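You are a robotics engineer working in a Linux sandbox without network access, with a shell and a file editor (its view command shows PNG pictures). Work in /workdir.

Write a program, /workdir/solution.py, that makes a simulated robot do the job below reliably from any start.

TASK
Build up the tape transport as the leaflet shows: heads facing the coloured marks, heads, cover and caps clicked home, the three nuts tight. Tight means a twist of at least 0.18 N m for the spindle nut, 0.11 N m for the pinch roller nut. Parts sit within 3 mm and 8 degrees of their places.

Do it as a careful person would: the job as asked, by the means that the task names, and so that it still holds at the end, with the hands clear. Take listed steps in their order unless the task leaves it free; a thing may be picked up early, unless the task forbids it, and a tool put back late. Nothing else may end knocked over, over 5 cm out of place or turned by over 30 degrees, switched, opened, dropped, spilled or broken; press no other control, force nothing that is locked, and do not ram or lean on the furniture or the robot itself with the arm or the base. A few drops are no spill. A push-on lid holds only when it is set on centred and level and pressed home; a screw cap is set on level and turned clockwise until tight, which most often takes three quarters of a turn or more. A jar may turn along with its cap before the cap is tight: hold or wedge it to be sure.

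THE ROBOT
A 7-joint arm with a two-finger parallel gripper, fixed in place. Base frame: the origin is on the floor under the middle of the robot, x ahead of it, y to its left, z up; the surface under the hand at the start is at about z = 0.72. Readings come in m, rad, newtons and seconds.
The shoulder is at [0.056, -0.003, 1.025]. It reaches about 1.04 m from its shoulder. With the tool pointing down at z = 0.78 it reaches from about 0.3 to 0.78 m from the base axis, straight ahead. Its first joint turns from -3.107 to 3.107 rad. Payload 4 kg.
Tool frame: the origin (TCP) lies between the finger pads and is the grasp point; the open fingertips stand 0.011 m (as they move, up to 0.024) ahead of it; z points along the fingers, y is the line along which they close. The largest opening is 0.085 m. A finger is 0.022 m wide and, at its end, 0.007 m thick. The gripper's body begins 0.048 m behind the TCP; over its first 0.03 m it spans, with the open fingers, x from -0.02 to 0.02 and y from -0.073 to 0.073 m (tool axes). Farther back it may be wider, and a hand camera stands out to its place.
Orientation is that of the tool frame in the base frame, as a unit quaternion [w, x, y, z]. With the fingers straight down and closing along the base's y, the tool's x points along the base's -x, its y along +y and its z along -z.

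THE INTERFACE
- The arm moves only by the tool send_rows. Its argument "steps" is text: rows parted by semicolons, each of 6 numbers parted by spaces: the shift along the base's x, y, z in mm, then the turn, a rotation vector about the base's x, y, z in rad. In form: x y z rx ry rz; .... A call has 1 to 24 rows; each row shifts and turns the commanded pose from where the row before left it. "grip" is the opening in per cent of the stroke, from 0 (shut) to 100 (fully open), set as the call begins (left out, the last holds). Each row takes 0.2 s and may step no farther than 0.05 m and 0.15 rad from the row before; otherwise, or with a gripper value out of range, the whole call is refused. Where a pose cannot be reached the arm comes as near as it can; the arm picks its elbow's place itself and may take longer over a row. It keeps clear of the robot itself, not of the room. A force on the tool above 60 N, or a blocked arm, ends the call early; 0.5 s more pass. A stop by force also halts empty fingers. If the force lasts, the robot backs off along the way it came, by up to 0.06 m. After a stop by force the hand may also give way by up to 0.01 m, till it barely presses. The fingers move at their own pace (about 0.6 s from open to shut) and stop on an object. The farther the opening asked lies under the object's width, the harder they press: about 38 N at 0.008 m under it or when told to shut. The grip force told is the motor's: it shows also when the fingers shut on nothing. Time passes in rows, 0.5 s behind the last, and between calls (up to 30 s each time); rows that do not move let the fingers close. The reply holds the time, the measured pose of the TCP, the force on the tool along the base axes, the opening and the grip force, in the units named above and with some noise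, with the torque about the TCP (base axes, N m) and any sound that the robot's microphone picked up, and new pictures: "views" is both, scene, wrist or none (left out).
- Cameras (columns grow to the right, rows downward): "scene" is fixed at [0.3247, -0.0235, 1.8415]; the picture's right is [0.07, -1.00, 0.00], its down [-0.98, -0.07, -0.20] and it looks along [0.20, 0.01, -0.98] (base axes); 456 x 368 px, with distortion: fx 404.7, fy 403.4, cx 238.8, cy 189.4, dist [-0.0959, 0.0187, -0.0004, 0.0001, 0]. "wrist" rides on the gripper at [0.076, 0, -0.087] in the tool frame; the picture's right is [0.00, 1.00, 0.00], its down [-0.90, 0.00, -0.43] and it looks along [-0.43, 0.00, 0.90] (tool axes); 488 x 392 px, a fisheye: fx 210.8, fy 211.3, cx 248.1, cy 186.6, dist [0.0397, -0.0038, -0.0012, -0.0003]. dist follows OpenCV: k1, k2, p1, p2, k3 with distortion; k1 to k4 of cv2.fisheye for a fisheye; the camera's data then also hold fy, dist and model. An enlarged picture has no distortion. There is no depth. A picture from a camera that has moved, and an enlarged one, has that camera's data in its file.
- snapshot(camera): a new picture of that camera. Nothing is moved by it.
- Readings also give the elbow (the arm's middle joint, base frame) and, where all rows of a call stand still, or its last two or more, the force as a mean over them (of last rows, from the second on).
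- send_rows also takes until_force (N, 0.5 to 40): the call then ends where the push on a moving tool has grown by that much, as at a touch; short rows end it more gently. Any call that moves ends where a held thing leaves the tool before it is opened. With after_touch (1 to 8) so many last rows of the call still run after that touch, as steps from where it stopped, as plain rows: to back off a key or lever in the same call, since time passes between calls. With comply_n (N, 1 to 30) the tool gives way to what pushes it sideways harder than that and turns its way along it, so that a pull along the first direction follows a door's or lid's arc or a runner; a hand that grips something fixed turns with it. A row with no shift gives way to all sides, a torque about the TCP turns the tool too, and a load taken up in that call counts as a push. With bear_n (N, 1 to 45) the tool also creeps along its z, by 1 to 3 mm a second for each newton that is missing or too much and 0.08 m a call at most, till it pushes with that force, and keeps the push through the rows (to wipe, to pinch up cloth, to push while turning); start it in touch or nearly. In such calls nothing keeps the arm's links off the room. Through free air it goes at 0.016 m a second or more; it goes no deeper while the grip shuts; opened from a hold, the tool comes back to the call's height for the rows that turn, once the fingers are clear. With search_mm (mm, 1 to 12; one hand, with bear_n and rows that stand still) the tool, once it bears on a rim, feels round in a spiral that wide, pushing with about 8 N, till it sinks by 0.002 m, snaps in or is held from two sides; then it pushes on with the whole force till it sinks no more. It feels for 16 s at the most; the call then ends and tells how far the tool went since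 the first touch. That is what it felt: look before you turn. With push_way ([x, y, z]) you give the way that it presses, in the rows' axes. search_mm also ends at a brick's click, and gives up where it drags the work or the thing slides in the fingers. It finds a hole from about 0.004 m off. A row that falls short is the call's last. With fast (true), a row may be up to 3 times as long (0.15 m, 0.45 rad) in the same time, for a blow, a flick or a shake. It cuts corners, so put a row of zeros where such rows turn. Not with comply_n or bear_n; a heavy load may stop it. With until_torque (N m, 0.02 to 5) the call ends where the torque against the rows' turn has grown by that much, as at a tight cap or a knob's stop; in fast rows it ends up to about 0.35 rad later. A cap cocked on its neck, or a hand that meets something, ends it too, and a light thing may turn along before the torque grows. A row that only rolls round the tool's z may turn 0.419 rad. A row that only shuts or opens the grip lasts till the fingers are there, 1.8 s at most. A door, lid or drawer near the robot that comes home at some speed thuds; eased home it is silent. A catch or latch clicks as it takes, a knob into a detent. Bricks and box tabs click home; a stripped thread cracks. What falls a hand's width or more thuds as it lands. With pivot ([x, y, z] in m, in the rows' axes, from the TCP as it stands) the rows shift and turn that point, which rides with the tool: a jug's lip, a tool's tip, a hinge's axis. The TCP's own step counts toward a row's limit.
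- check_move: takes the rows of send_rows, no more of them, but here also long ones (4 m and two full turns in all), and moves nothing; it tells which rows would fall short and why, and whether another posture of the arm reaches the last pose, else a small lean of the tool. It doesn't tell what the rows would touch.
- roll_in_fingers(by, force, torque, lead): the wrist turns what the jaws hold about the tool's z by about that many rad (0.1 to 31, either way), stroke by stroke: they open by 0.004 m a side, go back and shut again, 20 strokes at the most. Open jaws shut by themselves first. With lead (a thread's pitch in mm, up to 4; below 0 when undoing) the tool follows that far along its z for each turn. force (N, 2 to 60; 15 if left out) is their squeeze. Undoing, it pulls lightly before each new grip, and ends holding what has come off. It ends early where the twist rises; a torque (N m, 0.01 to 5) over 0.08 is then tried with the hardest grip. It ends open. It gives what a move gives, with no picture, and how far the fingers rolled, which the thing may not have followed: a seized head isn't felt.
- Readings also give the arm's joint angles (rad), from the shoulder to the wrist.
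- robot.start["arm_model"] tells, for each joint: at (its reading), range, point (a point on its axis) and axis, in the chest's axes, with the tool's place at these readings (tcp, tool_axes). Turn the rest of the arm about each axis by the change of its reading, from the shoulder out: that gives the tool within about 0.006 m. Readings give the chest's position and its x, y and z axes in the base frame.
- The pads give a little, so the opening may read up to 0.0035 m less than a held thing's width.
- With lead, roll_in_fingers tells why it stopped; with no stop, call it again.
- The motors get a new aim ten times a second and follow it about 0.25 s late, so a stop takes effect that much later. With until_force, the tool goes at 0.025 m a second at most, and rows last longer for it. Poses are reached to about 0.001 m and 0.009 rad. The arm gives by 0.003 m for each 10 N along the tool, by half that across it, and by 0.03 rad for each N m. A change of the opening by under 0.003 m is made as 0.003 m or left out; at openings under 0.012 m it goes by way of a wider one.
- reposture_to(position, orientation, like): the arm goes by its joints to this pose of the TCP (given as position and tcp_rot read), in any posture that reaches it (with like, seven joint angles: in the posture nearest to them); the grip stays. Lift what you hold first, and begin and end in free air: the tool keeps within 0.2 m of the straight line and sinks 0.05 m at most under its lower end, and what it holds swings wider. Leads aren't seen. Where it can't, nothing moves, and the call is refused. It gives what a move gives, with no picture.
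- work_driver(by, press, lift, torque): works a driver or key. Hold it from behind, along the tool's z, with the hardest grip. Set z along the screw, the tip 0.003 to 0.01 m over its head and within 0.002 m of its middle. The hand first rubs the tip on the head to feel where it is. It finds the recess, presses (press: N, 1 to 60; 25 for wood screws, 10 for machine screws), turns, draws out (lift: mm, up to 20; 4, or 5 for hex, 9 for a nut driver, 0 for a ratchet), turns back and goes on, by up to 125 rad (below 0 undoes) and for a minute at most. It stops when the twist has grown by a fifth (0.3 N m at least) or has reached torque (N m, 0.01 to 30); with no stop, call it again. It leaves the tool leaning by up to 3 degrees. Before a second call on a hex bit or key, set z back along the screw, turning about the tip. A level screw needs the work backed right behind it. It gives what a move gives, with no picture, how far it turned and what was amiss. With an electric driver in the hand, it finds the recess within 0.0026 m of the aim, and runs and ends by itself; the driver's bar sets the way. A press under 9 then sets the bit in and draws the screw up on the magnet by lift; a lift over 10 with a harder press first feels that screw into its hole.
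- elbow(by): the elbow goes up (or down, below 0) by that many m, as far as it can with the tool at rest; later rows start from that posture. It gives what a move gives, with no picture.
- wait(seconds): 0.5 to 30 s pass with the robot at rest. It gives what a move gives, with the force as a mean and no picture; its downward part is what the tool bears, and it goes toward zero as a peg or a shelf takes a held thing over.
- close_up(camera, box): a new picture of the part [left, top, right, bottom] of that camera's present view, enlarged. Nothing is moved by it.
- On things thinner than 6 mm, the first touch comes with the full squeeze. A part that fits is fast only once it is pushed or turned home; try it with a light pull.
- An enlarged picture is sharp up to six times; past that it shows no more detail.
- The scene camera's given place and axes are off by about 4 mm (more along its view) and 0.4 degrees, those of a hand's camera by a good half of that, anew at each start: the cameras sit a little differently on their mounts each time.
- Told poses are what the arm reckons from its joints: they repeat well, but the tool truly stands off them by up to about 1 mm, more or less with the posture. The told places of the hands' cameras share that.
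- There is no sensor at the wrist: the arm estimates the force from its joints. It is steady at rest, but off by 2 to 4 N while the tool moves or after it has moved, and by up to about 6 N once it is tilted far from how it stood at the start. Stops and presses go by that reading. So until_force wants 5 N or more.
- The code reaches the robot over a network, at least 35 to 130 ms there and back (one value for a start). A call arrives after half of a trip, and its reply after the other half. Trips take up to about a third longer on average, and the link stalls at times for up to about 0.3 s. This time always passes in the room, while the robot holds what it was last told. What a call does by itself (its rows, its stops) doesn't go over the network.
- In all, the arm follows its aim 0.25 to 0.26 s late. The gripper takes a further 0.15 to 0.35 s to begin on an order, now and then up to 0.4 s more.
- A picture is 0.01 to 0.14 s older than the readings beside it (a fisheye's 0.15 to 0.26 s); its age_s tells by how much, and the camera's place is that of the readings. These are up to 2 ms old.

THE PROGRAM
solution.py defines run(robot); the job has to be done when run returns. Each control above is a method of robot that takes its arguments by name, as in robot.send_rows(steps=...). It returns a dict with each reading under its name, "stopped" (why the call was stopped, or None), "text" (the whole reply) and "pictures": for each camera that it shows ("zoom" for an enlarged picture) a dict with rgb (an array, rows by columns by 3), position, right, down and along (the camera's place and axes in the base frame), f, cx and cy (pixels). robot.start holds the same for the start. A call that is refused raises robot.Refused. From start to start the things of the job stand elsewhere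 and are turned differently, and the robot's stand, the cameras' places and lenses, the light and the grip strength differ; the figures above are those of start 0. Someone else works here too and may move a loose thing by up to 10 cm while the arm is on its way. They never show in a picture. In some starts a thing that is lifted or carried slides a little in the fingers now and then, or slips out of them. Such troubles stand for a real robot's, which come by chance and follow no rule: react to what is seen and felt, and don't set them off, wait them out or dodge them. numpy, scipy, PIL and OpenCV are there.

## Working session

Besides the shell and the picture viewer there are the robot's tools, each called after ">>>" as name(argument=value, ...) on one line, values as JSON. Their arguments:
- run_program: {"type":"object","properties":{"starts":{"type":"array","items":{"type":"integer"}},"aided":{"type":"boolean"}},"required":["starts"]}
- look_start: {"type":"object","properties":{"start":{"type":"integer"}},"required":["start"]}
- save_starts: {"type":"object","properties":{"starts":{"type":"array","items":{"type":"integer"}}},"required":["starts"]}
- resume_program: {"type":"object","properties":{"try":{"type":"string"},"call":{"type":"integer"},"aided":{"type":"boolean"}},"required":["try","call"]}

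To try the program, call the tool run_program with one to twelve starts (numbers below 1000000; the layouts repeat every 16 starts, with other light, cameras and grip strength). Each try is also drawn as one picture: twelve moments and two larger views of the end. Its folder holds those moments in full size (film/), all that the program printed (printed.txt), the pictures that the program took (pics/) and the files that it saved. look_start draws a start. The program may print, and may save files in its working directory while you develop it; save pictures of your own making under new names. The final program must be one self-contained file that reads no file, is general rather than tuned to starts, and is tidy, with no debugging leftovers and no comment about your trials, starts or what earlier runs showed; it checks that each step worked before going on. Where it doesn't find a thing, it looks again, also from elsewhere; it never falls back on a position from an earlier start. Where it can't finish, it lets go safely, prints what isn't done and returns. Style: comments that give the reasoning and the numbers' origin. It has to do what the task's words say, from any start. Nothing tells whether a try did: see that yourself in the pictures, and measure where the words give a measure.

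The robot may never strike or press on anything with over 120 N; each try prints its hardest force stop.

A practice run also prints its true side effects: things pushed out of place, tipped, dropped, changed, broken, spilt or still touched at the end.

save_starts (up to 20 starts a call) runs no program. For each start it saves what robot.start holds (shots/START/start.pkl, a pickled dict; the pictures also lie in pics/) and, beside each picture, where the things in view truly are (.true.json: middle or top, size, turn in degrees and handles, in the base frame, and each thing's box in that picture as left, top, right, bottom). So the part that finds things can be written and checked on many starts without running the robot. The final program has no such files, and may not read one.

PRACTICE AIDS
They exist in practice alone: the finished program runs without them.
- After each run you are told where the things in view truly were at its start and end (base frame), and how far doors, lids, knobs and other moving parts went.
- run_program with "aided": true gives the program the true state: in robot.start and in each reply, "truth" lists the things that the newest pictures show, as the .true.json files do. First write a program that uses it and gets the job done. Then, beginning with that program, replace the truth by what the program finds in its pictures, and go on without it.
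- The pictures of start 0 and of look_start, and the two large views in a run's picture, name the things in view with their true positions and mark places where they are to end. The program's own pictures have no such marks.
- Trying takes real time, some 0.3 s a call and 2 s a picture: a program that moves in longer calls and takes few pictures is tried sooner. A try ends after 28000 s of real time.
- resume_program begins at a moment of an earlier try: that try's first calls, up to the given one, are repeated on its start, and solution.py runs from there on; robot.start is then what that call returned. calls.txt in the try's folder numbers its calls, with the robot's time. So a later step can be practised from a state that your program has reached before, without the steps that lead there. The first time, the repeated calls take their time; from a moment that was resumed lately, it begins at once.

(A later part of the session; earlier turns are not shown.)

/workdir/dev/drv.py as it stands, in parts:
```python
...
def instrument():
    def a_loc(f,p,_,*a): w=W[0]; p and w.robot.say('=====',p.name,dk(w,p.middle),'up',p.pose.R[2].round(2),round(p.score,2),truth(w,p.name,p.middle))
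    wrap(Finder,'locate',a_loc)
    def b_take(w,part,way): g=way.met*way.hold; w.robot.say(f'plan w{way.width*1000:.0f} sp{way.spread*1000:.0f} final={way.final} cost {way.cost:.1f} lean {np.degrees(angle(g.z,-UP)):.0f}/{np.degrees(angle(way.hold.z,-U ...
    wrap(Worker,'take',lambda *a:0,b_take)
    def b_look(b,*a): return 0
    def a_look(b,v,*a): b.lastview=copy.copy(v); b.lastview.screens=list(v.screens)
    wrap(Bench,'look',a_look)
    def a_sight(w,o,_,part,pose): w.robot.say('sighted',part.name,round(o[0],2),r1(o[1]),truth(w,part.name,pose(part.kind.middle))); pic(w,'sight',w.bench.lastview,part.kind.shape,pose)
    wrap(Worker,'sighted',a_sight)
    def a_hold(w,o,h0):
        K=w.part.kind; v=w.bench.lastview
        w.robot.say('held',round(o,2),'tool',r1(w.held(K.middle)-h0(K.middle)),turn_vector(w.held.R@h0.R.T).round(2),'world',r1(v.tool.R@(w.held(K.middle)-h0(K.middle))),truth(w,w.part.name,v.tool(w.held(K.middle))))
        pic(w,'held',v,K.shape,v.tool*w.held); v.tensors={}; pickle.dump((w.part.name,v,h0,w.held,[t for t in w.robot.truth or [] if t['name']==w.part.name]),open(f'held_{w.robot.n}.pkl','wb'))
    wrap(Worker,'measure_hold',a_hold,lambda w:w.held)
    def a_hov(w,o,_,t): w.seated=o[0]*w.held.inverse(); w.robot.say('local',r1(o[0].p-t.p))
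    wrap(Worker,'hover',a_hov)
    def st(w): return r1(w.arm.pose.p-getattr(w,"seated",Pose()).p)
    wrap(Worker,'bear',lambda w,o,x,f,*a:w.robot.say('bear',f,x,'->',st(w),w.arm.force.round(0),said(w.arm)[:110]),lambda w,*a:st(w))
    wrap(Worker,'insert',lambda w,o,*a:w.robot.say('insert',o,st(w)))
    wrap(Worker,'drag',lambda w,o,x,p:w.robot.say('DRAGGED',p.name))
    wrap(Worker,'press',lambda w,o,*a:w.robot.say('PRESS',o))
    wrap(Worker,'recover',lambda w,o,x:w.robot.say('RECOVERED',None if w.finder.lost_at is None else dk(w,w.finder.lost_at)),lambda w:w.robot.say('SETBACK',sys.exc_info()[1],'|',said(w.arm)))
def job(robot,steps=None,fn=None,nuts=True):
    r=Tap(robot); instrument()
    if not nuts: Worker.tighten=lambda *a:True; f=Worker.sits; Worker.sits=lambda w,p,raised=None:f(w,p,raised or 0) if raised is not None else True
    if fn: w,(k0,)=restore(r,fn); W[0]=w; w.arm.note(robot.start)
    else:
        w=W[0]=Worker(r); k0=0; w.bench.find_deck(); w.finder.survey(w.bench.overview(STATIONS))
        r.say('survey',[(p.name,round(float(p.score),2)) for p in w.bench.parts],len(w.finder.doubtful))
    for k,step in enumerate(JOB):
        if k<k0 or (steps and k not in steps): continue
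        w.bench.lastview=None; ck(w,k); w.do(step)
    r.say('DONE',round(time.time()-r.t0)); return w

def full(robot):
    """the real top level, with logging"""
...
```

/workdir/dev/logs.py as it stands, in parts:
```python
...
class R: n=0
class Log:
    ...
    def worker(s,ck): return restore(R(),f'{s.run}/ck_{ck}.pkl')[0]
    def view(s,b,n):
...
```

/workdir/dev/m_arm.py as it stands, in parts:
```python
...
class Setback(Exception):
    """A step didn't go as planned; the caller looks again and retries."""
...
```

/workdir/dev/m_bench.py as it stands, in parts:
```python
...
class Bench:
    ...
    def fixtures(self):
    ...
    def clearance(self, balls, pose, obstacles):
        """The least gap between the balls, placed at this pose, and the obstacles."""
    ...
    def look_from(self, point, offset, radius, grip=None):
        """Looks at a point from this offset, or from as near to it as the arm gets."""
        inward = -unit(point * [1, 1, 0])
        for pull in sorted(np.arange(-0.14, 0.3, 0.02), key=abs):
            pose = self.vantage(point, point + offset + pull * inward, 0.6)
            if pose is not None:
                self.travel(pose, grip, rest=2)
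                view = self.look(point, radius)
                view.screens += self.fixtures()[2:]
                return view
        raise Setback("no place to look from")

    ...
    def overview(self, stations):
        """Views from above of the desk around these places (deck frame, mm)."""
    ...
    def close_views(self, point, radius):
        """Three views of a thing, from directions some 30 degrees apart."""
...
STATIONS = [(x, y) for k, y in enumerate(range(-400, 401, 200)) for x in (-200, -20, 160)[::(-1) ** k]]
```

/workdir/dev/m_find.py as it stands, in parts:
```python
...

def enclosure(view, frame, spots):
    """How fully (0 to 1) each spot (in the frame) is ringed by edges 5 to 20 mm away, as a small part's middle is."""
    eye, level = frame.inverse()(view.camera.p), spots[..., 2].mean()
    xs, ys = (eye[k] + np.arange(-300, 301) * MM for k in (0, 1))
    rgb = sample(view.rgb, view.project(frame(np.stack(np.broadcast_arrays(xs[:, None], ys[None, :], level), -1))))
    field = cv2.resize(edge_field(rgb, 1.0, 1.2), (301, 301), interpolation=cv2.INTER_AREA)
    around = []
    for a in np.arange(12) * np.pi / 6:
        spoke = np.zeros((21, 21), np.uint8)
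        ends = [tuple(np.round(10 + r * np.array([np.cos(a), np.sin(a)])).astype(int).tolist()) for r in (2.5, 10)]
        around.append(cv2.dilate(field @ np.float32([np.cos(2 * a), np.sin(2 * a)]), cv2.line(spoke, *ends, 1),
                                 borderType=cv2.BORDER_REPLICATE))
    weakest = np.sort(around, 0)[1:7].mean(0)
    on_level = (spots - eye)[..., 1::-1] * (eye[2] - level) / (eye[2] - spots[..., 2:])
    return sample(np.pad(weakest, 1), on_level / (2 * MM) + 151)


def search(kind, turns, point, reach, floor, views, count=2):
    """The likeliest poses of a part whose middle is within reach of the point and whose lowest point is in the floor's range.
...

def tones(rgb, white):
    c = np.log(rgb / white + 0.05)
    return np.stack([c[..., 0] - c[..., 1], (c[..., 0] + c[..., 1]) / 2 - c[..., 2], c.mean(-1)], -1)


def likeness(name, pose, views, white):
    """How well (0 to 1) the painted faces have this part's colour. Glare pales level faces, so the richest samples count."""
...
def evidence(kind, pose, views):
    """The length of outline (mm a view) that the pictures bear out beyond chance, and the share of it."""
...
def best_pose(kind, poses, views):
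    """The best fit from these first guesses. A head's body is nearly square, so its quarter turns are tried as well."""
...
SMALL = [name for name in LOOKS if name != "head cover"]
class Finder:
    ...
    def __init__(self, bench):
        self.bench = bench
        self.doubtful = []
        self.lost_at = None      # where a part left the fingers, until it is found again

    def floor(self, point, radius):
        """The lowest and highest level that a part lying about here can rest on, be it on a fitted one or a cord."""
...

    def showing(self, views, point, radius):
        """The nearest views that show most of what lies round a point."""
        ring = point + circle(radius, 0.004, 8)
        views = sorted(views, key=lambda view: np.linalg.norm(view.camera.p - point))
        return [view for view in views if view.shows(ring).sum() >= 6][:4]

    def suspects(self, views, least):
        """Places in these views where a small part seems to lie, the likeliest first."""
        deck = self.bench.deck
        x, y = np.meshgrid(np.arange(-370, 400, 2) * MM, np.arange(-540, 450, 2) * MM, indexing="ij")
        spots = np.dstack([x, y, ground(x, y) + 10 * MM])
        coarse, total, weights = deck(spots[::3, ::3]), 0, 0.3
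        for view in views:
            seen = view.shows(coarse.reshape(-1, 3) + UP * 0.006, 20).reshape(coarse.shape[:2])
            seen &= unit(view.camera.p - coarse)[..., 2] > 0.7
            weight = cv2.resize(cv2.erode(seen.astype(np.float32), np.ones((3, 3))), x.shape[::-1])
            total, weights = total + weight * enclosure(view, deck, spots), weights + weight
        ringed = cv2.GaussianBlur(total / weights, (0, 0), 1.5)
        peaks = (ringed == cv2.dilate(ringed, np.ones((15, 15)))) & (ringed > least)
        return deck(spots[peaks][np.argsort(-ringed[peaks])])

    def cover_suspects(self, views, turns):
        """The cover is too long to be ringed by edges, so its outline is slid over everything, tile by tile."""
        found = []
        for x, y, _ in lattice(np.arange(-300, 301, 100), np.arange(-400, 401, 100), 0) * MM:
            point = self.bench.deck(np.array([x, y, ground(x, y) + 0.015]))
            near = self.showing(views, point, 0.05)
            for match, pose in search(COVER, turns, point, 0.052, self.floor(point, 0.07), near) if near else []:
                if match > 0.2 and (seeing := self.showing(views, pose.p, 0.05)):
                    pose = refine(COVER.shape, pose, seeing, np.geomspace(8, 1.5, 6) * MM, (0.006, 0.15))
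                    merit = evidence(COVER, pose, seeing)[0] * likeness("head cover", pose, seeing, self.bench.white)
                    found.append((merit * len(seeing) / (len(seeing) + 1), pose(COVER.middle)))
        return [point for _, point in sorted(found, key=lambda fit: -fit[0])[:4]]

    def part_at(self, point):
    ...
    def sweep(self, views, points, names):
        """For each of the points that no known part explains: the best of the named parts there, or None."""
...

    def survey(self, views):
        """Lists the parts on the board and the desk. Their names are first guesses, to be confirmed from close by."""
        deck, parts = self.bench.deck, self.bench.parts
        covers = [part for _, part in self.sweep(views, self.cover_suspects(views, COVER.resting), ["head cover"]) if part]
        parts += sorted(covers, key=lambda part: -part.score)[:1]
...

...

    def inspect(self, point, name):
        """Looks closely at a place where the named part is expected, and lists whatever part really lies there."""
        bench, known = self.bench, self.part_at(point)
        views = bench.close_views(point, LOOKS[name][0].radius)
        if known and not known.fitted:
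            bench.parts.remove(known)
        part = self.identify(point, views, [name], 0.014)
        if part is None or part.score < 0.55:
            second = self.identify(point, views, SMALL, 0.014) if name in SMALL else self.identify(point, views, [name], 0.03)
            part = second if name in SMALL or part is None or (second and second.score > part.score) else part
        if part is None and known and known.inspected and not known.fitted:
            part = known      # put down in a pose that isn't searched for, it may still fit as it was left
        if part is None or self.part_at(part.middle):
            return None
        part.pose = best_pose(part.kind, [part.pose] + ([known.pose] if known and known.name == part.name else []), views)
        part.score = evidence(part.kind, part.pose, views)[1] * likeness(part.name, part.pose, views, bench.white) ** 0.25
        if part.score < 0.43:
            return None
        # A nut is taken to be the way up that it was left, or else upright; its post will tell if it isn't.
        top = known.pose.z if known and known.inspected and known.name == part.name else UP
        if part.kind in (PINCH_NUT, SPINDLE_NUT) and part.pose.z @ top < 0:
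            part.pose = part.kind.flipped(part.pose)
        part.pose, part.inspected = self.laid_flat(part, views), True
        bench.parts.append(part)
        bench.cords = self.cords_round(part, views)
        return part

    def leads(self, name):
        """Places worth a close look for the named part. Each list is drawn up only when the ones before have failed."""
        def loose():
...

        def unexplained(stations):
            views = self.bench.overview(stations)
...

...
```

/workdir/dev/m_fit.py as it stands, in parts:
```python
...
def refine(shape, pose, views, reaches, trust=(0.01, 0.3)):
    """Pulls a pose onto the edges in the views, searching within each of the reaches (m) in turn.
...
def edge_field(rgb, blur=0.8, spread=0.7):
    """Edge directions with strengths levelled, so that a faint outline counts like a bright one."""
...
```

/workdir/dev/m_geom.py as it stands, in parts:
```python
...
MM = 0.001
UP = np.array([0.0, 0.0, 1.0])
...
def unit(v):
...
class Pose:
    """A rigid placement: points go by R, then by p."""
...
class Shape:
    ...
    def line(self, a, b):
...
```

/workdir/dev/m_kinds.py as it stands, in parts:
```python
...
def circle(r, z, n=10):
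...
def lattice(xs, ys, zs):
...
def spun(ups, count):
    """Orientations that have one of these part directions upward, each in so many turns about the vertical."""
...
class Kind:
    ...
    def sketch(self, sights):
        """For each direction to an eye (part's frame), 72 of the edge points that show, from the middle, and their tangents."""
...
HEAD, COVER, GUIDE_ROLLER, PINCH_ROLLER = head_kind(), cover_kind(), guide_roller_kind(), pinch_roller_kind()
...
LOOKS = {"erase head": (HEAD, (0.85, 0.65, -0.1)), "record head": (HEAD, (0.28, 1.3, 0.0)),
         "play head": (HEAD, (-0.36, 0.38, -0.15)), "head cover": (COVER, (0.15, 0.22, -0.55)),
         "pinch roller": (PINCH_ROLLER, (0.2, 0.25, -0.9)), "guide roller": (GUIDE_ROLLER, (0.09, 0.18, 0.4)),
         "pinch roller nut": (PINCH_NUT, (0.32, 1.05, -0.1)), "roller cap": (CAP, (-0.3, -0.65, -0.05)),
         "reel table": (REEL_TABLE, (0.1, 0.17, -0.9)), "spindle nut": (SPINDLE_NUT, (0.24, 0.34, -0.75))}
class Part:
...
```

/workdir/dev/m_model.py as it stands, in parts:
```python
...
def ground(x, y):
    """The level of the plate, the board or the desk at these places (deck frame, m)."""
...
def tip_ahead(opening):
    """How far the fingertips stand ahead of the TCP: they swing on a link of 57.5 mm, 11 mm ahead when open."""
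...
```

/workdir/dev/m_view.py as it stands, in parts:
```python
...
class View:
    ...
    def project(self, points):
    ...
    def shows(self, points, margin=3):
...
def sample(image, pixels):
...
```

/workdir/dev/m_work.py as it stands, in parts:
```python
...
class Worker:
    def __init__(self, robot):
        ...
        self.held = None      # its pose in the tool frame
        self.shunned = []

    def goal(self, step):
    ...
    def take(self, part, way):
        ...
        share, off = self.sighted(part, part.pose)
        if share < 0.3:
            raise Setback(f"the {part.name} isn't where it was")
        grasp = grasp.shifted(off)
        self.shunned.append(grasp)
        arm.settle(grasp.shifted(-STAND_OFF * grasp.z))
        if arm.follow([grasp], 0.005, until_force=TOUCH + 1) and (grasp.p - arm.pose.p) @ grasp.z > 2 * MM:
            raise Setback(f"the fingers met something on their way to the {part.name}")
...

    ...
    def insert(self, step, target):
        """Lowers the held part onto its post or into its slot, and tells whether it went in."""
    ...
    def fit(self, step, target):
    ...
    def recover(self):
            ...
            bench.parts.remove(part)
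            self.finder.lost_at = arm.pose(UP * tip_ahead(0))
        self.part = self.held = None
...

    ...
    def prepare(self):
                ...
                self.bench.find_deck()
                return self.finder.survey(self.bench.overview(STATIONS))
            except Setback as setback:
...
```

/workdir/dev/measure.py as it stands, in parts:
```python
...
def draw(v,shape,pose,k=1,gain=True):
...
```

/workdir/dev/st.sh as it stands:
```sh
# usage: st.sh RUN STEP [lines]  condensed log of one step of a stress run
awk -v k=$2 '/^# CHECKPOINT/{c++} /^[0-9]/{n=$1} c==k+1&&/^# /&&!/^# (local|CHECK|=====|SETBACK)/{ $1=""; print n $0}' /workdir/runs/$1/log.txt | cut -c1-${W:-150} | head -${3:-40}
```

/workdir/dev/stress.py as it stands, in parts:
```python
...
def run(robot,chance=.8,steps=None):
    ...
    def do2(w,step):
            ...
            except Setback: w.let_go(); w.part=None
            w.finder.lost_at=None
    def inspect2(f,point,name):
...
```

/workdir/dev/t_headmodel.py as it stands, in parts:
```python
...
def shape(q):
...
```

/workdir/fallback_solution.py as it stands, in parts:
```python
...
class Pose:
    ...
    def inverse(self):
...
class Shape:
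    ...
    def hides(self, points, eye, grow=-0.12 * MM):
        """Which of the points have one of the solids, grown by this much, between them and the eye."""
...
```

View /workdir/v/a.png

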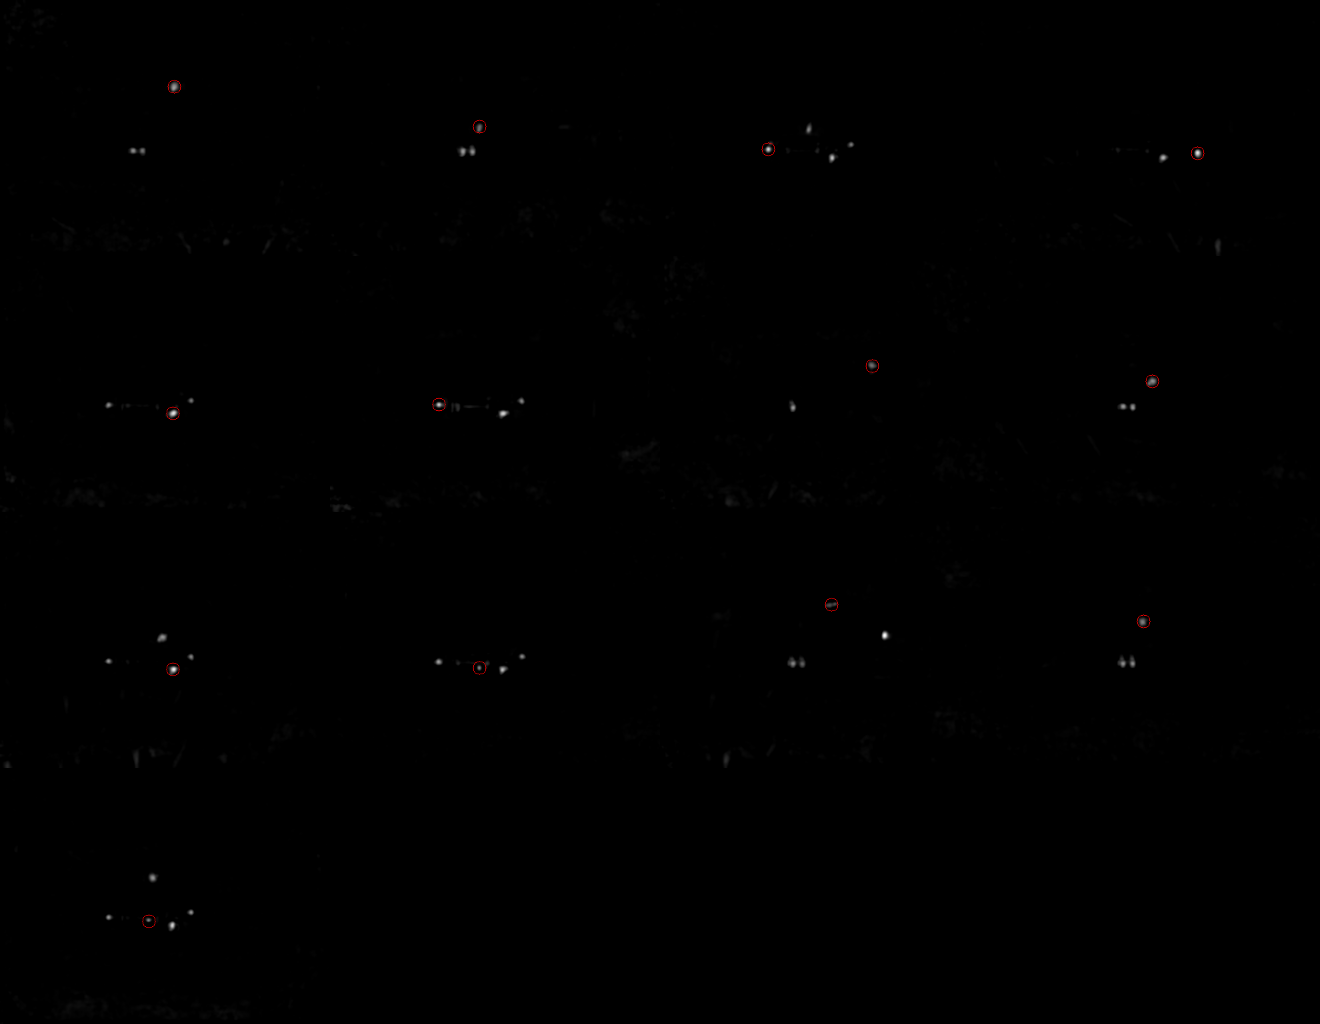

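```bash
cd /workdir; W=140 sh dev/st.sh 035_start10 3 12 | grep inspect; W=170 sh dev/st.sh 035_start3 1 40 | grep "inspect\|DROP" | head -8; cat > /tmp/a.py <<'E'
import sys; sys.path.insert(0,'/workdir/dev')
from logs import *
rows=[]
for run,n in (('035_start8',278),('035_start10',284)):
    g=Log(run); c=[c for c in g.inspects if c['n']==n][0]; w=g.worker(c['ck']); b=w.bench; F=w.finder; V=[g.view(b,u) for u in c['ups']]; K=LOOKS[c['name']][0]
    b.parts=[p for p in b.parts if p.name!=c['name']]; pt=b.deck(c['at']); true=pt+c['truth']['off']; best=None
    if K is HEAD:
      for turns in (K.resting,K.askew):
        for m,pose in search(K,turns,pt,.014,F.floor(pt,K.radius+.014),V,6):
            pose=refine(K.shape,pose,V,FINE,(.004,.15)); e=evidence(K,pose,V); print('  ',round(m,2),pose.R[2].round(2),np.round(e,2),round(likeness(c['name'],pose,V,b.white),2),((pose(K.middle)-true)*1000).round(1),round(1000*b.clearance(np.c_[K.shape.points,0*K.shape.points[:,0]],pose,b.fixtures()[2:]),1))
            if best is None or e[0]>best[0]: best=e[0],pose
    rows.append(np.hstack([cv2.resize(draw(v,K.shape,best[1]) if best else v.rgb[...,::-1],(420,420)) for v in V]))
cv2.imwrite('v/a.png',np.vstack(rows))
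E
python /tmp/a.py
```

```text
262 inspect head cover [146.3, 250.9, -31.1] -> ('head cover', 0.7) true-est [-0.7, 0.7, 4.5] yaw -87.0 tilt 0 z [0.732, 0.761]
284 inspect head cover [-128.8, -151.4, -30.1] -> None true-est [159.9, 163.8, 43.5] yaw -75.0 tilt 0 z [0.772, 0.801]
290 inspect head cover [30.2, 12.0, 14.3] -> None true-est [0.7, 0.5, -0.9] yaw -75.0 tilt 0 z [0.772, 0.801]
296 inspect head cover [47.1, 158.3, 19.9] -> None true-est [-16.4, -145.8, -6.5] yaw -75.0 tilt 0 z [0.772, 0.801]
302 inspect head cover [-7.6, -159.0, 18.2] -> None true-est [38.7, 171.5, -4.8] yaw -75.0 tilt 0 z [0.772, 0.801]
338 inspect head cover [27.3, 14.2, 26.8] -> ('head cover', 0.69) true-est [3.5, -1.8, -13.4] yaw -75.0 tilt 0 z [0.772, 0.801]
136 inspect record head [114.7, -325.8, -23.3] -> ('record head', 0.75) true-est [-1.3, 0.2, -0.4] yaw -90.0 tilt 0 z [0.735, 0.764]
142 DROP record head [65.0, -227.4, 21.7]
157 inspect record head [108.0, -326.0, -20.0] -> None true-est [-39.6, 138.4, -9.7] yaw -8.0 tilt 90 z [0.732, 0.755]
163 inspect record head [70.0, -186.0, -30.0] -> ('erase head', 0.53) true-est [-1.7, -1.6, 0.3] yaw -8.0 tilt 90 z [0.732, 0.755]
169 inspect record head [112.0, -220.0, -20.0] -> None true-est [-43.6, 32.4, -9.7] yaw -8.0 tilt 90 z [0.732, 0.755]
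175 inspect record head [110.0, -272.0, -20.0] -> None true-est [-41.6, 84.4, -9.7] yaw -8.0 tilt 90 z [0.732, 0.755]
181 inspect record head [50.0, 74.0, 10.0] -> None true-est [18.3, -261.6, -39.7] yaw -8.0 tilt 90 z [0.732, 0.755]
187 inspect record head [-56.0, -30.0, 18.0] -> None true-est [124.3, -157.6, -47.7] yaw -8.0 tilt 90 z [0.732, 0.755]
   0.3 [0.01 1.   0.03] [14.18  0.32] 0.82 [1.7 0.  0.6] 1.4
   0.29 [ 0.07 -1.    0.04] [17.84  0.37] 0.79 [-2.2 -1.   1.4] -2.1
   0.28 [ 0.07 -1.   -0.04] [24.48  0.39] 0.74 [1.2 2.8 2.2] -0.6
   0.26 [-0.03  1.   -0.03] [33.2   0.46] 0.81 [-4.7  5.8  2.7] -2.3
   0.26 [ 0.03 -1.   -0.02] [21.52  0.37] 0.8 [-1.1  7.   2.2] 1.0
   0.26 [ 0.05  1.   -0.04] [16.17  0.35] 0.76 [0.3 5.6 2.4] -1.1
   0.38 [-1.    0.07  0.  ] [64.62  0.57] 0.5 [-0.1 -0.2  2.4] 1.9
   0.35 [-0.96 -0.11  0.25] [32.27  0.42] 0.5 [-1.9  3.9  1.7] 2.5
   0.34 [ 0.88 -0.28 -0.37] [-5.66  0.22] 0.76 [-3.3 -5.2  7.2] -0.3
   0.33 [0.86 0.29 0.42] [1.51 0.26] 0.79 [-4.6  0.7  3.7] -0.4
   0.32 [-0.95 -0.04  0.3 ] [26.48  0.41] 0.5 [-0.1  2.6  1.9] 2.1
   0.31 [ 0.03  0.01 -1.  ] [9.81 0.31] 0.72 [-3.7  4.2  4.5] -0.0
```

View /workdir/v/a.png

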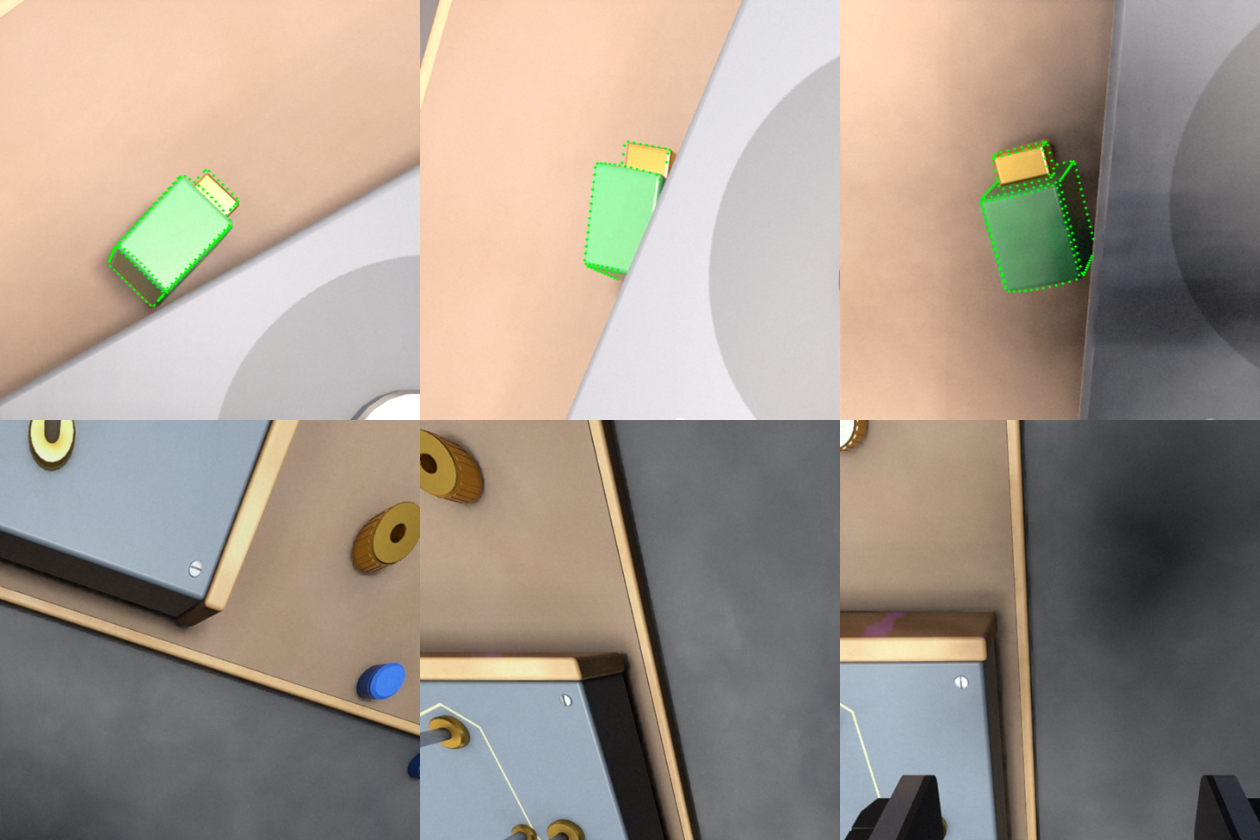

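```bash
cd /workdir; cat > /tmp/a.py <<'E'
import sys; sys.path.insert(0,'/workdir/dev')
from logs import *
rows=[]
for run,n in (('035_start10',290),):
    g=Log(run); c=[c for c in g.inspects if c['n']==n][0]; w=g.worker(c['ck']); b=w.bench; F=w.finder; V=[g.view(b,u) for u in c['ups']]; K=LOOKS[c['name']][0]
    b.parts=[p for p in b.parts if p.name!=c['name']]; pt=b.deck(c['at']); true=pt+c['truth']['off']; best=None
    for turns in (K.resting,K.askew):
        for m,pose in search(K,turns,pt,.014,F.floor(pt,K.radius+.014),V,3):
            pose=refine(K.shape,pose,V,np.geomspace(K.radius/8,.7*MM,10),(.004,.15)); e=evidence(K,pose,V); print('  ',round(m,2),pose.R[2].round(2),np.round(e,2),round(likeness(c['name'],pose,V,b.white),2),((pose(K.middle)-true)*1000).round(1),round(1000*b.clearance(np.c_[K.shape.points,0*K.shape.points[:,0]],pose,b.fixtures()[2:]),1))
            if best is None or e[0]>best[0]: best=e[0],pose
    rows.append(np.hstack([cv2.resize(draw(v,K.shape,best[1]) if best else v.rgb[...,::-1],(420,420)) for v in V]))
    for v in V:
        pts=best[1](K.paint[~K.shape.hides(K.paint,best[1].inverse()(v.camera.p))]); print(np.median(tones(sample(v.rgb,v.project(pts)),b.white),0).round(2))
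cv2.imwrite('v/a.png',np.vstack(rows))
E
python /tmp/a.py
```

```text
   0.6 [0.04 0.03 1.  ] [131.97   0.49] 0.95 [-0.2 -0.2 -8.9] -12.6
   0.4 [-0.07  0.01  1.  ] [28.26  0.3 ] 0.93 [-0.2  0.  15.8] 12.7
   0.14 [0.06 0.05 1.  ] [-1.2413e+02  3.0000e-02] 0.76 [-10.8  -5.7  16. ] 10.9
   0.61 [0.04 0.03 1.  ] [131.97   0.49] 0.95 [-0.2 -0.2 -8.9] -12.6
   0.54 [ 0.99 -0.06 -0.09] [37.85  0.35] 0.68 [ 0.5 -0.4 -0.4] -10.6
   0.49 [-1.    0.02  0.01] [74.75  0.38] 0.56 [-5.9 -1.1 -3.2] -9.9
[ 0.07  0.08 -0.76]
[ 0.09  0.11 -0.34]
[ 0.07  0.1  -0.02]
```

View /workdir/v/a.png

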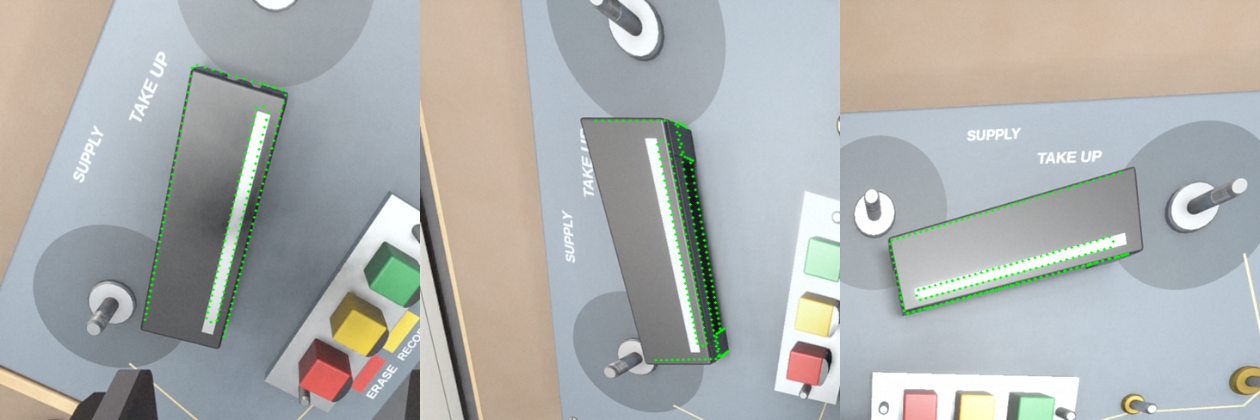

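```bash
cd /workdir; cp -r dev /tmp/dev_033; grep -n "force on the tool\|blocked" runs/035_start11/log.txt | grep -v "as was asked" | cut -c1-300; python - <<'E'
f='dev/m_find.py'; s=open(f).read()
def sub(a,b,new):
    global s
    i=s.index(a); j=s.index(b,i) if b else len(s); s=s[:i]+new+s[j:]
sub("def enclosure(","def tones(",'''def enclosure(view, earlier, frame, spots, radius):
    """How fully (0 to 1) each spot (in the frame) is ringed by edges from 5 mm to the radius away, as a part's middle is.

    Edges that an earlier view from the same place shows as well don't count. The work is done on cells of 2 mm.
    """
    eye, level, far = frame.inverse()(view.camera.p), spots[..., 2].mean(), round(radius / (2 * MM))
    xs, ys = (eye[k] + np.arange(-300, 301) * MM for k in (0, 1))
    grid = frame(np.stack(np.broadcast_arrays(xs[:, None], ys[None, :], level), -1))
    now, before = (cv2.resize(edge_field(sample(v.rgb, v.project(grid)), 1.0, 1.2), (301, 301), interpolation=cv2.INTER_AREA)
                   if v else np.zeros((301, 301, 2), np.float32) for v in (view, earlier))
    around = []
    for a in np.arange(12) * np.pi / 6:
        across = np.float32([np.cos(2 * a), np.sin(2 * a)])
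        fresh = now @ across - np.maximum(cv2.dilate(before @ across, np.ones((3, 3))), 0)
        ends = [tuple(np.round(far + r * np.array([np.cos(a), np.sin(a)])).astype(int).tolist()) for r in (2.5, far)]
        spoke = cv2.line(np.zeros((2 * far + 1,) * 2, np.uint8), *ends, 1)
        around.append(cv2.dilate(fresh, spoke, borderType=cv2.BORDER_REPLICATE))
    weakest = np.sort(around, 0)[1:7].mean(0)
    on_level = (spots - eye)[..., 1::-1] * (eye[2] - level) / (eye[2] - spots[..., 2:])
    return sample(np.pad(weakest, 1), on_level / (2 * MM) + 151)


def matches(kind, turns, point, shifts, cell, view):
    """How well a part's outline matches the view's edges in each orientation (rows), at each shift from the point (columns).

    All are tried at once, as a sparse matrix of outlines times the view's shifted edge fields.
    """
    half, fine = int(1.15 * kind.radius / cell) + 1, max(2, round(cell / (0.9 * MM)))
    distance, sight = np.linalg.norm(view.camera.p - point), unit(view.camera.p - point)
    right = unit(np.cross(view.camera.R[:, 1], -sight))
    axes = np.c_[right, np.cross(right, sight), sight]

    def flatten(points):
        local = points @ axes
        return local[..., :2] / (1 - local[..., 2:] / distance) / cell

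    slides = np.round(flatten(shifts)).astype(int)
    slide = np.abs(slides).max()
    ticks = np.arange(-(half + slide) * fine, (half + slide) * fine + 1) * cell / fine
    rgb = sample(view.rgb, view.project(point + ticks[None, :, None] * axes[:, 0] + ticks[:, None, None] * axes[:, 1]))
    field = edge_field(rgb, 0.9, 0.55 * fine)[::fine, ::fine]
    shifted = np.lib.stride_tricks.sliding_window_view(field, (2 * slide + 1,) * 2, (0, 1)).reshape(-1, (2 * slide + 1) ** 2)
    points, tangents = kind.sketch(sight @ turns) @ turns.transpose(0, 2, 1)
    column, row = np.clip(np.round(flatten(points)).astype(int) + half, 0, 2 * half).transpose(2, 0, 1)
    u, v = unit(tangents @ axes[:, :2]).transpose(2, 0, 1)
    index = 2 * (row * (2 * half + 1) + column)
    outlines = sparse.csr_matrix(((np.stack([v * v - u * u, -2 * u * v], 2) / u.shape[1]).astype(np.float32).ravel(),
                                  np.stack([index, index + 1], 2).ravel(), np.arange(len(turns) + 1) * 2 * u.shape[1]),
                                 (len(turns), len(shifted)))
    return (outlines @ shifted)[:, (slides[:, 1] + slide) * (2 * slide + 1) + slides[:, 0] + slide]


def search(kind, turns, point, reach, floor, views, count=2):
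    """The likeliest poses of a part whose middle is within reach of the point and whose lowest point is in the floor's range."""
    cell = max(1.3 * MM, kind.radius / 14)
    steps = np.arange(-np.ceil(reach / cell), np.ceil(reach / cell) + 1) * cell
    under = -((kind.shape.points[::3] - kind.middle) @ turns[:, 2].T).min(0)
    heights = np.arange(floor[0] + under.min(), floor[1] + under.max() + cell, 1.5 * cell)
    best, middles = np.full(len(turns), -9.0), np.zeros((len(turns), 3))
    # Taken in layers and batches, the tables stay under 20 MB.
    for layer, batch in itertools.product(np.array_split(heights, len(heights) // 9 + 1),
                                          np.array_split(np.arange(len(turns)), len(turns) // 900 + 1)):
        centre, shifts = np.r_[point[:2], layer.mean()], lattice(steps, steps, layer - layer.mean())
        total = sum(matches(kind, turns[batch], centre, shifts, cell, view) for view in views) / len(views)
        lowest = layer[None, :] - under[batch, None]
        total[np.tile((lowest < floor[0] - cell) | (lowest > floor[1] + cell), len(steps) ** 2)] = -8
        better = total.max(1) > best[batch]
        best[batch[better]], middles[batch[better]] = total.max(1)[better], centre + shifts[total.argmax(1)[better]]
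    found = []
    for _ in range(min(count, len(turns))):
        i = np.argmax(best)
        found.append((best[i], Pose(turns[i], middles[i] - turns[i] @ kind.middle)))
        best[np.einsum("nij,ij->n", turns, turns[i]) > 1 + 2 * np.cos(0.5)] = -9
    return found


''')
sub("        self.doubtful = []\n","    def showing(",'''        self.first_views = {}    # the survey's view from each station
        self.doubtful = []
        self.lost = None         # where a part left the fingers and where it had lain, until it is found again

    def floor(self, point, radius):
        """The lowest and highest level that a part lying about here can rest on, be it on another part or a cord."""
        deck = self.bench.deck
        around = deck.inverse()(point) + np.vstack([circle(radius, 0), circle(radius / 2, 0)])
        levels = ground(around[:, 0], around[:, 1]) + deck.p[2]
        outlines = [part.pose(part.kind.shape.points) for part in self.bench.parts]
        tops = [points[:, 2].max() for points in outlines if np.linalg.norm((points - point)[:, :2], axis=1).min() < radius / 2]
        return levels.min() - MM, max(levels.max(), *tops, 0) + 4 * MM

    def sunk(self, kind, pose):
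        """How deep a part at this pose would be in the deck or the leaflet."""
        balls = np.c_[kind.shape.points, np.zeros(len(kind.shape.points))]
        return max(0.0, -self.bench.clearance(balls, pose, self.bench.fixtures()[2:]))

    def identify(self, point, views, names, reach=0.009):
        """The best of the named parts about this point that isn't listed yet, scored by its edges and its colour, or None."""
        best = None
        for kind in dict.fromkeys(LOOKS[name][0] for name in names):
            floor, fits = self.floor(point, kind.radius + reach), []
            reaches = np.geomspace(max(2.5 * MM, kind.radius / 8), 0.7 * MM, 10)
            for turns, favour in ((kind.resting, 1.1), (kind.askew, 1.0)):
                for _, pose in search(kind, turns, point, reach, floor, views, 6 if kind in (HEAD, COVER) else 2):
                    pose = refine(kind.shape, pose, views, reaches[::2], (0.004, 0.15))
                    if self.part_at(pose(kind.middle)) is None:
                        fits.append((favour * evidence(kind, pose, views)[0], favour, pose))
            polished = []
            for _, favour, pose in sorted(fits, key=lambda fit: -fit[0])[:3 if kind in (HEAD, COVER) else 1]:
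                pose = refine(kind.shape, pose.shifted(UP * self.sunk(kind, pose)), views, reaches[2:], (0.004, 0.15))
                length, share = evidence(kind, pose, views)
                # The deck's markings and the leaflet's pictures can pass for parts, but only for ones sunk into them.
                if self.sunk(kind, pose) < 5 * MM:
                    polished.append((favour * length, share, pose))
            if not polished:
                continue
            length, share, pose = max(polished, key=lambda fit: fit[0])
            for name in (name for name in names if LOOKS[name][0] is kind):
                like = likeness(name, pose, views, self.bench.white)
                merit = max(length, 0) ** 0.5 * share ** 2 * like
                if share > 0.3 and like > 0.1 and (best is None or merit > best[0]):
                    best = merit, Part(name, pose, share * like ** 0.25)
        return best and best[1]

''')
sub("    def suspects(","    def cover_suspects(",'''    def suspects(self, views, least, earlier=None, radius=0.02):
        """Places in these views where a small part seems to lie, the likeliest first.

        Given earlier views from the same places, only what has come since counts, and it may lie on another part.
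        """
        deck, corner = self.bench.deck, np.array([-370, -540]) * MM
        x, y = np.meshgrid(corner[0] + np.arange(385) * 2 * MM, corner[1] + np.arange(495) * 2 * MM, indexing="ij")
        levels = ground(x, y)
        for part in self.bench.parts if earlier else []:
            points = deck.inverse()(part.pose(part.kind.shape.points))
            footprint = cv2.convexHull(np.round((points[:, :2] - corner)[:, ::-1] / (2 * MM)).astype(np.int32))
            levels = np.maximum(levels, cv2.fillConvexPoly(levels.copy(), footprint, points[:, 2].max()))
        spots = np.dstack([x, y, levels + 10 * MM])
        coarse, total, weights = deck(spots[::3, ::3]), 0, 0.3
        for view, before in itertools.zip_longest(views, earlier or []):
            # A place counts where it is seen free and from within 45 degrees of straight above.
            seen = unit(view.camera.p - coarse)[..., 2] > 0.7
            for each in filter(None, (view, before)):
                seen[seen] = each.shows(coarse[seen] + UP * 0.006, 20)
            weight = cv2.resize(cv2.erode(seen.astype(np.float32), np.ones((3, 3))), x.shape[::-1])
            total, weights = total + weight * enclosure(view, before, deck, spots, radius), weights + weight
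        ringed = cv2.GaussianBlur(total / weights, (0, 0), 1.5)
        peaks = (ringed == cv2.dilate(ringed, np.ones((15, 15)))) & (ringed > least)
        return deck(spots[peaks][np.argsort(-ringed[peaks])])

''')
s=s.replace('''    def survey(self, views):
        """Lists the parts on the board and the desk. Their names are first guesses, to be confirmed from close by."""
        deck, parts = self.bench.deck, self.bench.parts
''','''    def survey(self):
        """Lists the parts on the board and the desk. Their names are first guesses, to be confirmed from close by."""
        deck, parts, views = self.bench.deck, self.bench.parts, self.bench.overview(STATIONS)
        self.first_views = dict(zip(STATIONS, views))
''')
sub("    def inspect(","        # A nut is taken",'''    def inspect(self, point, name):
        """Looks closely at a place where the named part is expected, and lists whatever part really lies there."""
        bench, known = self.bench, self.part_at(point)
        views = bench.close_views(point, LOOKS[name][0].radius)
        known = known if known and not known.fitted else None
        if known:
            bench.parts.remove(known)
        expected = known is not None and known.name == name
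        # A reel table's hub can pass for a roller, so a part that turns up unexpectedly has to beat all others.
        # The name sought comes first, which settles a tie.
        rivals = [name] + [other for other in SMALL if other != name and name in SMALL]
        part = self.identify(point, views, [name], 0.014) if expected else None
        if part is None or part.score < 0.55:
            second = self.identify(point, views, rivals, 0.014 if name in SMALL else 0.03)
            part = second if name in SMALL or part is None or (second and second.score > part.score) else part
        if part is None and known and known.inspected:
            part = known      # put down in a pose that isn't searched for, it may still fit as it was left
        if part is None:
            return None
        part.pose = best_pose(part.kind, [part.pose] + ([known.pose] if known and known.kind is part.kind else []), views)
        colours = {other: likeness(other, part.pose, views, bench.white) for other in rivals + [part.name]
                   if LOOKS[other][0] is part.kind}
        part.name = max(colours, key=colours.get)
        part.score = evidence(part.kind, part.pose, views)[1] * colours[part.name] ** 0.25
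        if part.score < (0.43 if part.name == name else 0.48) or self.part_at(part.middle):
            return None
''')
sub("        def unexplained(stations):",None,'''        def unexplained(stations, compare=True):
            views = self.bench.overview(stations)
            if name not in SMALL:
                points = self.cover_suspects(views, np.vstack([COVER.resting, spun(COVER.rests[1:], 48)]))
            elif compare:
                # Grain and shadows give less than 0.1 here, a part that is new 0.15 to 0.5.
                points = self.suspects(views, 0.1, [self.first_views[at] for at in stations], max(0.02, LOOKS[name][0].radius))
            else:
                points = self.suspects(views, 0.2)

            def promise(lead):
                point, part = lead
                return (part.score if part else 0) + 0.3 * (self.part_at(point - UP * 0.012) is None)

            return [point for point, _ in sorted(self.sweep(views, points[:32], [name]), key=promise, reverse=True)[:8]]

        def round_about(point):
            # Moved or dropped, a part is most likely still within a hand's width or two of where it was.
            nearest = sorted(STATIONS, key=lambda at: np.linalg.norm(self.bench.deck.inverse()(point)[:2] / MM - at))[:4]
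            return unexplained([at for at in STATIONS if at in nearest])

        # A dropped part may lie in the way of its twin, so it is looked for first.
        if self.lost:
            yield from round_about(self.lost[0])
            yield self.lost[1]
            yield from unexplained(STATIONS)
        for part in sorted(loose(), key=lambda part: (not part.inspected, -part.score)):
            if part.name == name:
                yield part.middle
                yield from round_about(part.middle)
        while self.doubtful and name in SMALL:
            yield self.doubtful.pop(0)
        yield from [part.middle for part in sorted(loose(), key=lambda part: part.score) if not part.inspected]
        yield from unexplained(STATIONS)
        yield from unexplained([(x - 60, y + 90) for x, y in STATIONS], compare=False)

    def locate(self, name):
        for point in self.leads(name):
            part = self.inspect(point, name)
            if part and part.name == name:
                self.lost = None
                return part
        return None
''')
open(f,'w').write(s)

f='dev/m_work.py'; s=open(f).read()
def rep(a,b):
    global s
    assert s.count(a)==1,a; s=s.replace(a,b)
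rep("self.finder.lost_at = arm.pose(UP * tip_ahead(0))","self.finder.lost = arm.pose(UP * tip_ahead(0)), part.middle")
rep("self.finder.survey(self.bench.overview(STATIONS))","self.finder.survey()")
rep("        self.shunned = []\n","        self.shunned = []     # grasps that have failed in this step\n        self.missed = []      # places where a last look before gripping didn't find the part\n")
rep('''        if share < 0.3:
            raise Setback(f"the {part.name} isn't where it was")
''','''        if share < 0.3:
            if all(np.linalg.norm(part.middle - place) > 3 * MM for place in self.missed):
                self.missed.append(part.middle)
                raise Setback(f"the {part.name} isn't where it was")
            off = np.zeros(3)      # found at the same place once more, so it just shows badly from here
''')
open(f,'w').write(s)
f='dev/m_bench.py'; s=open(f).read()
rep("                view.screens += self.fixtures()[2:]\n","                view.screens += self.fixtures()[2:] + [(part.kind.shape, part.pose) for part in self.parts if part.fitted]\n")
open(f,'w').write(s)
E
sed -i "s/None if w.finder.lost_at is None else dk(w,w.finder.lost_at)/w.finder.lost and dk(w,w.finder.lost[0])/; s/w.finder.survey(w.bench.overview(STATIONS))/w.finder.survey()/" dev/drv.py; sed -i 's/w.finder.lost_at=None/w.finder.lost=None/' dev/stress.py; grep -n "^import\|^from" dev/m_geom.py dev/head.txt; sed -n '/def gap(/,/^def /p' dev/m_geom.py
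```

```text
1202:919 [2111s cpu2.9] send_rows {'grip': 70.59, 'n': 11, 'd': [203.15, -62.58, -144.2, -0.07, -0.36, 0.17]} -> [0.7964, 0.5486, 0.845] F[-1.1, -3.5, -1.5] w0.0597 g0.0 j=[0.6, 1.3, -0.3, 0.7, 0.5, 0.5, -1.2] stops so far: 1, the hardest at 65 N | stopped in row 10: the force on the tool passed its
1203:# PRINT the hand didn't arrive (stopped in row 10: the force on the tool passed its limit at 65 N (the readings are from after the stop); the commanded pose is now the measured one); trying again
1204:# SETBACK None | stops so far: 1, the hardest at 65 N | stopped in row 10: the force on the tool passed its limit at 65 N (the readings are from after the stop); the c
dev/m_geom.py:1:import collections
dev/m_geom.py:2:import copy
dev/m_geom.py:3:import functools
dev/m_geom.py:4:import itertools
dev/m_geom.py:6:import numpy as np
dev/m_geom.py:7:import cv2
dev/m_geom.py:8:from scipy.spatial.transform import Rotation
dev/head.txt:7:import collections
dev/head.txt:8:import functools
dev/head.txt:9:import itertools
dev/head.txt:11:import cv2
dev/head.txt:12:import numpy as np
dev/head.txt:13:from scipy import sparse
dev/head.txt:14:from scipy.spatial import cKDTree
dev/head.txt:15:from scipy.spatial.transform import Rotation
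    def gap(self, centres, radii):
        return self.gaps(centres.T[..., None], radii, 0.04).min()
```

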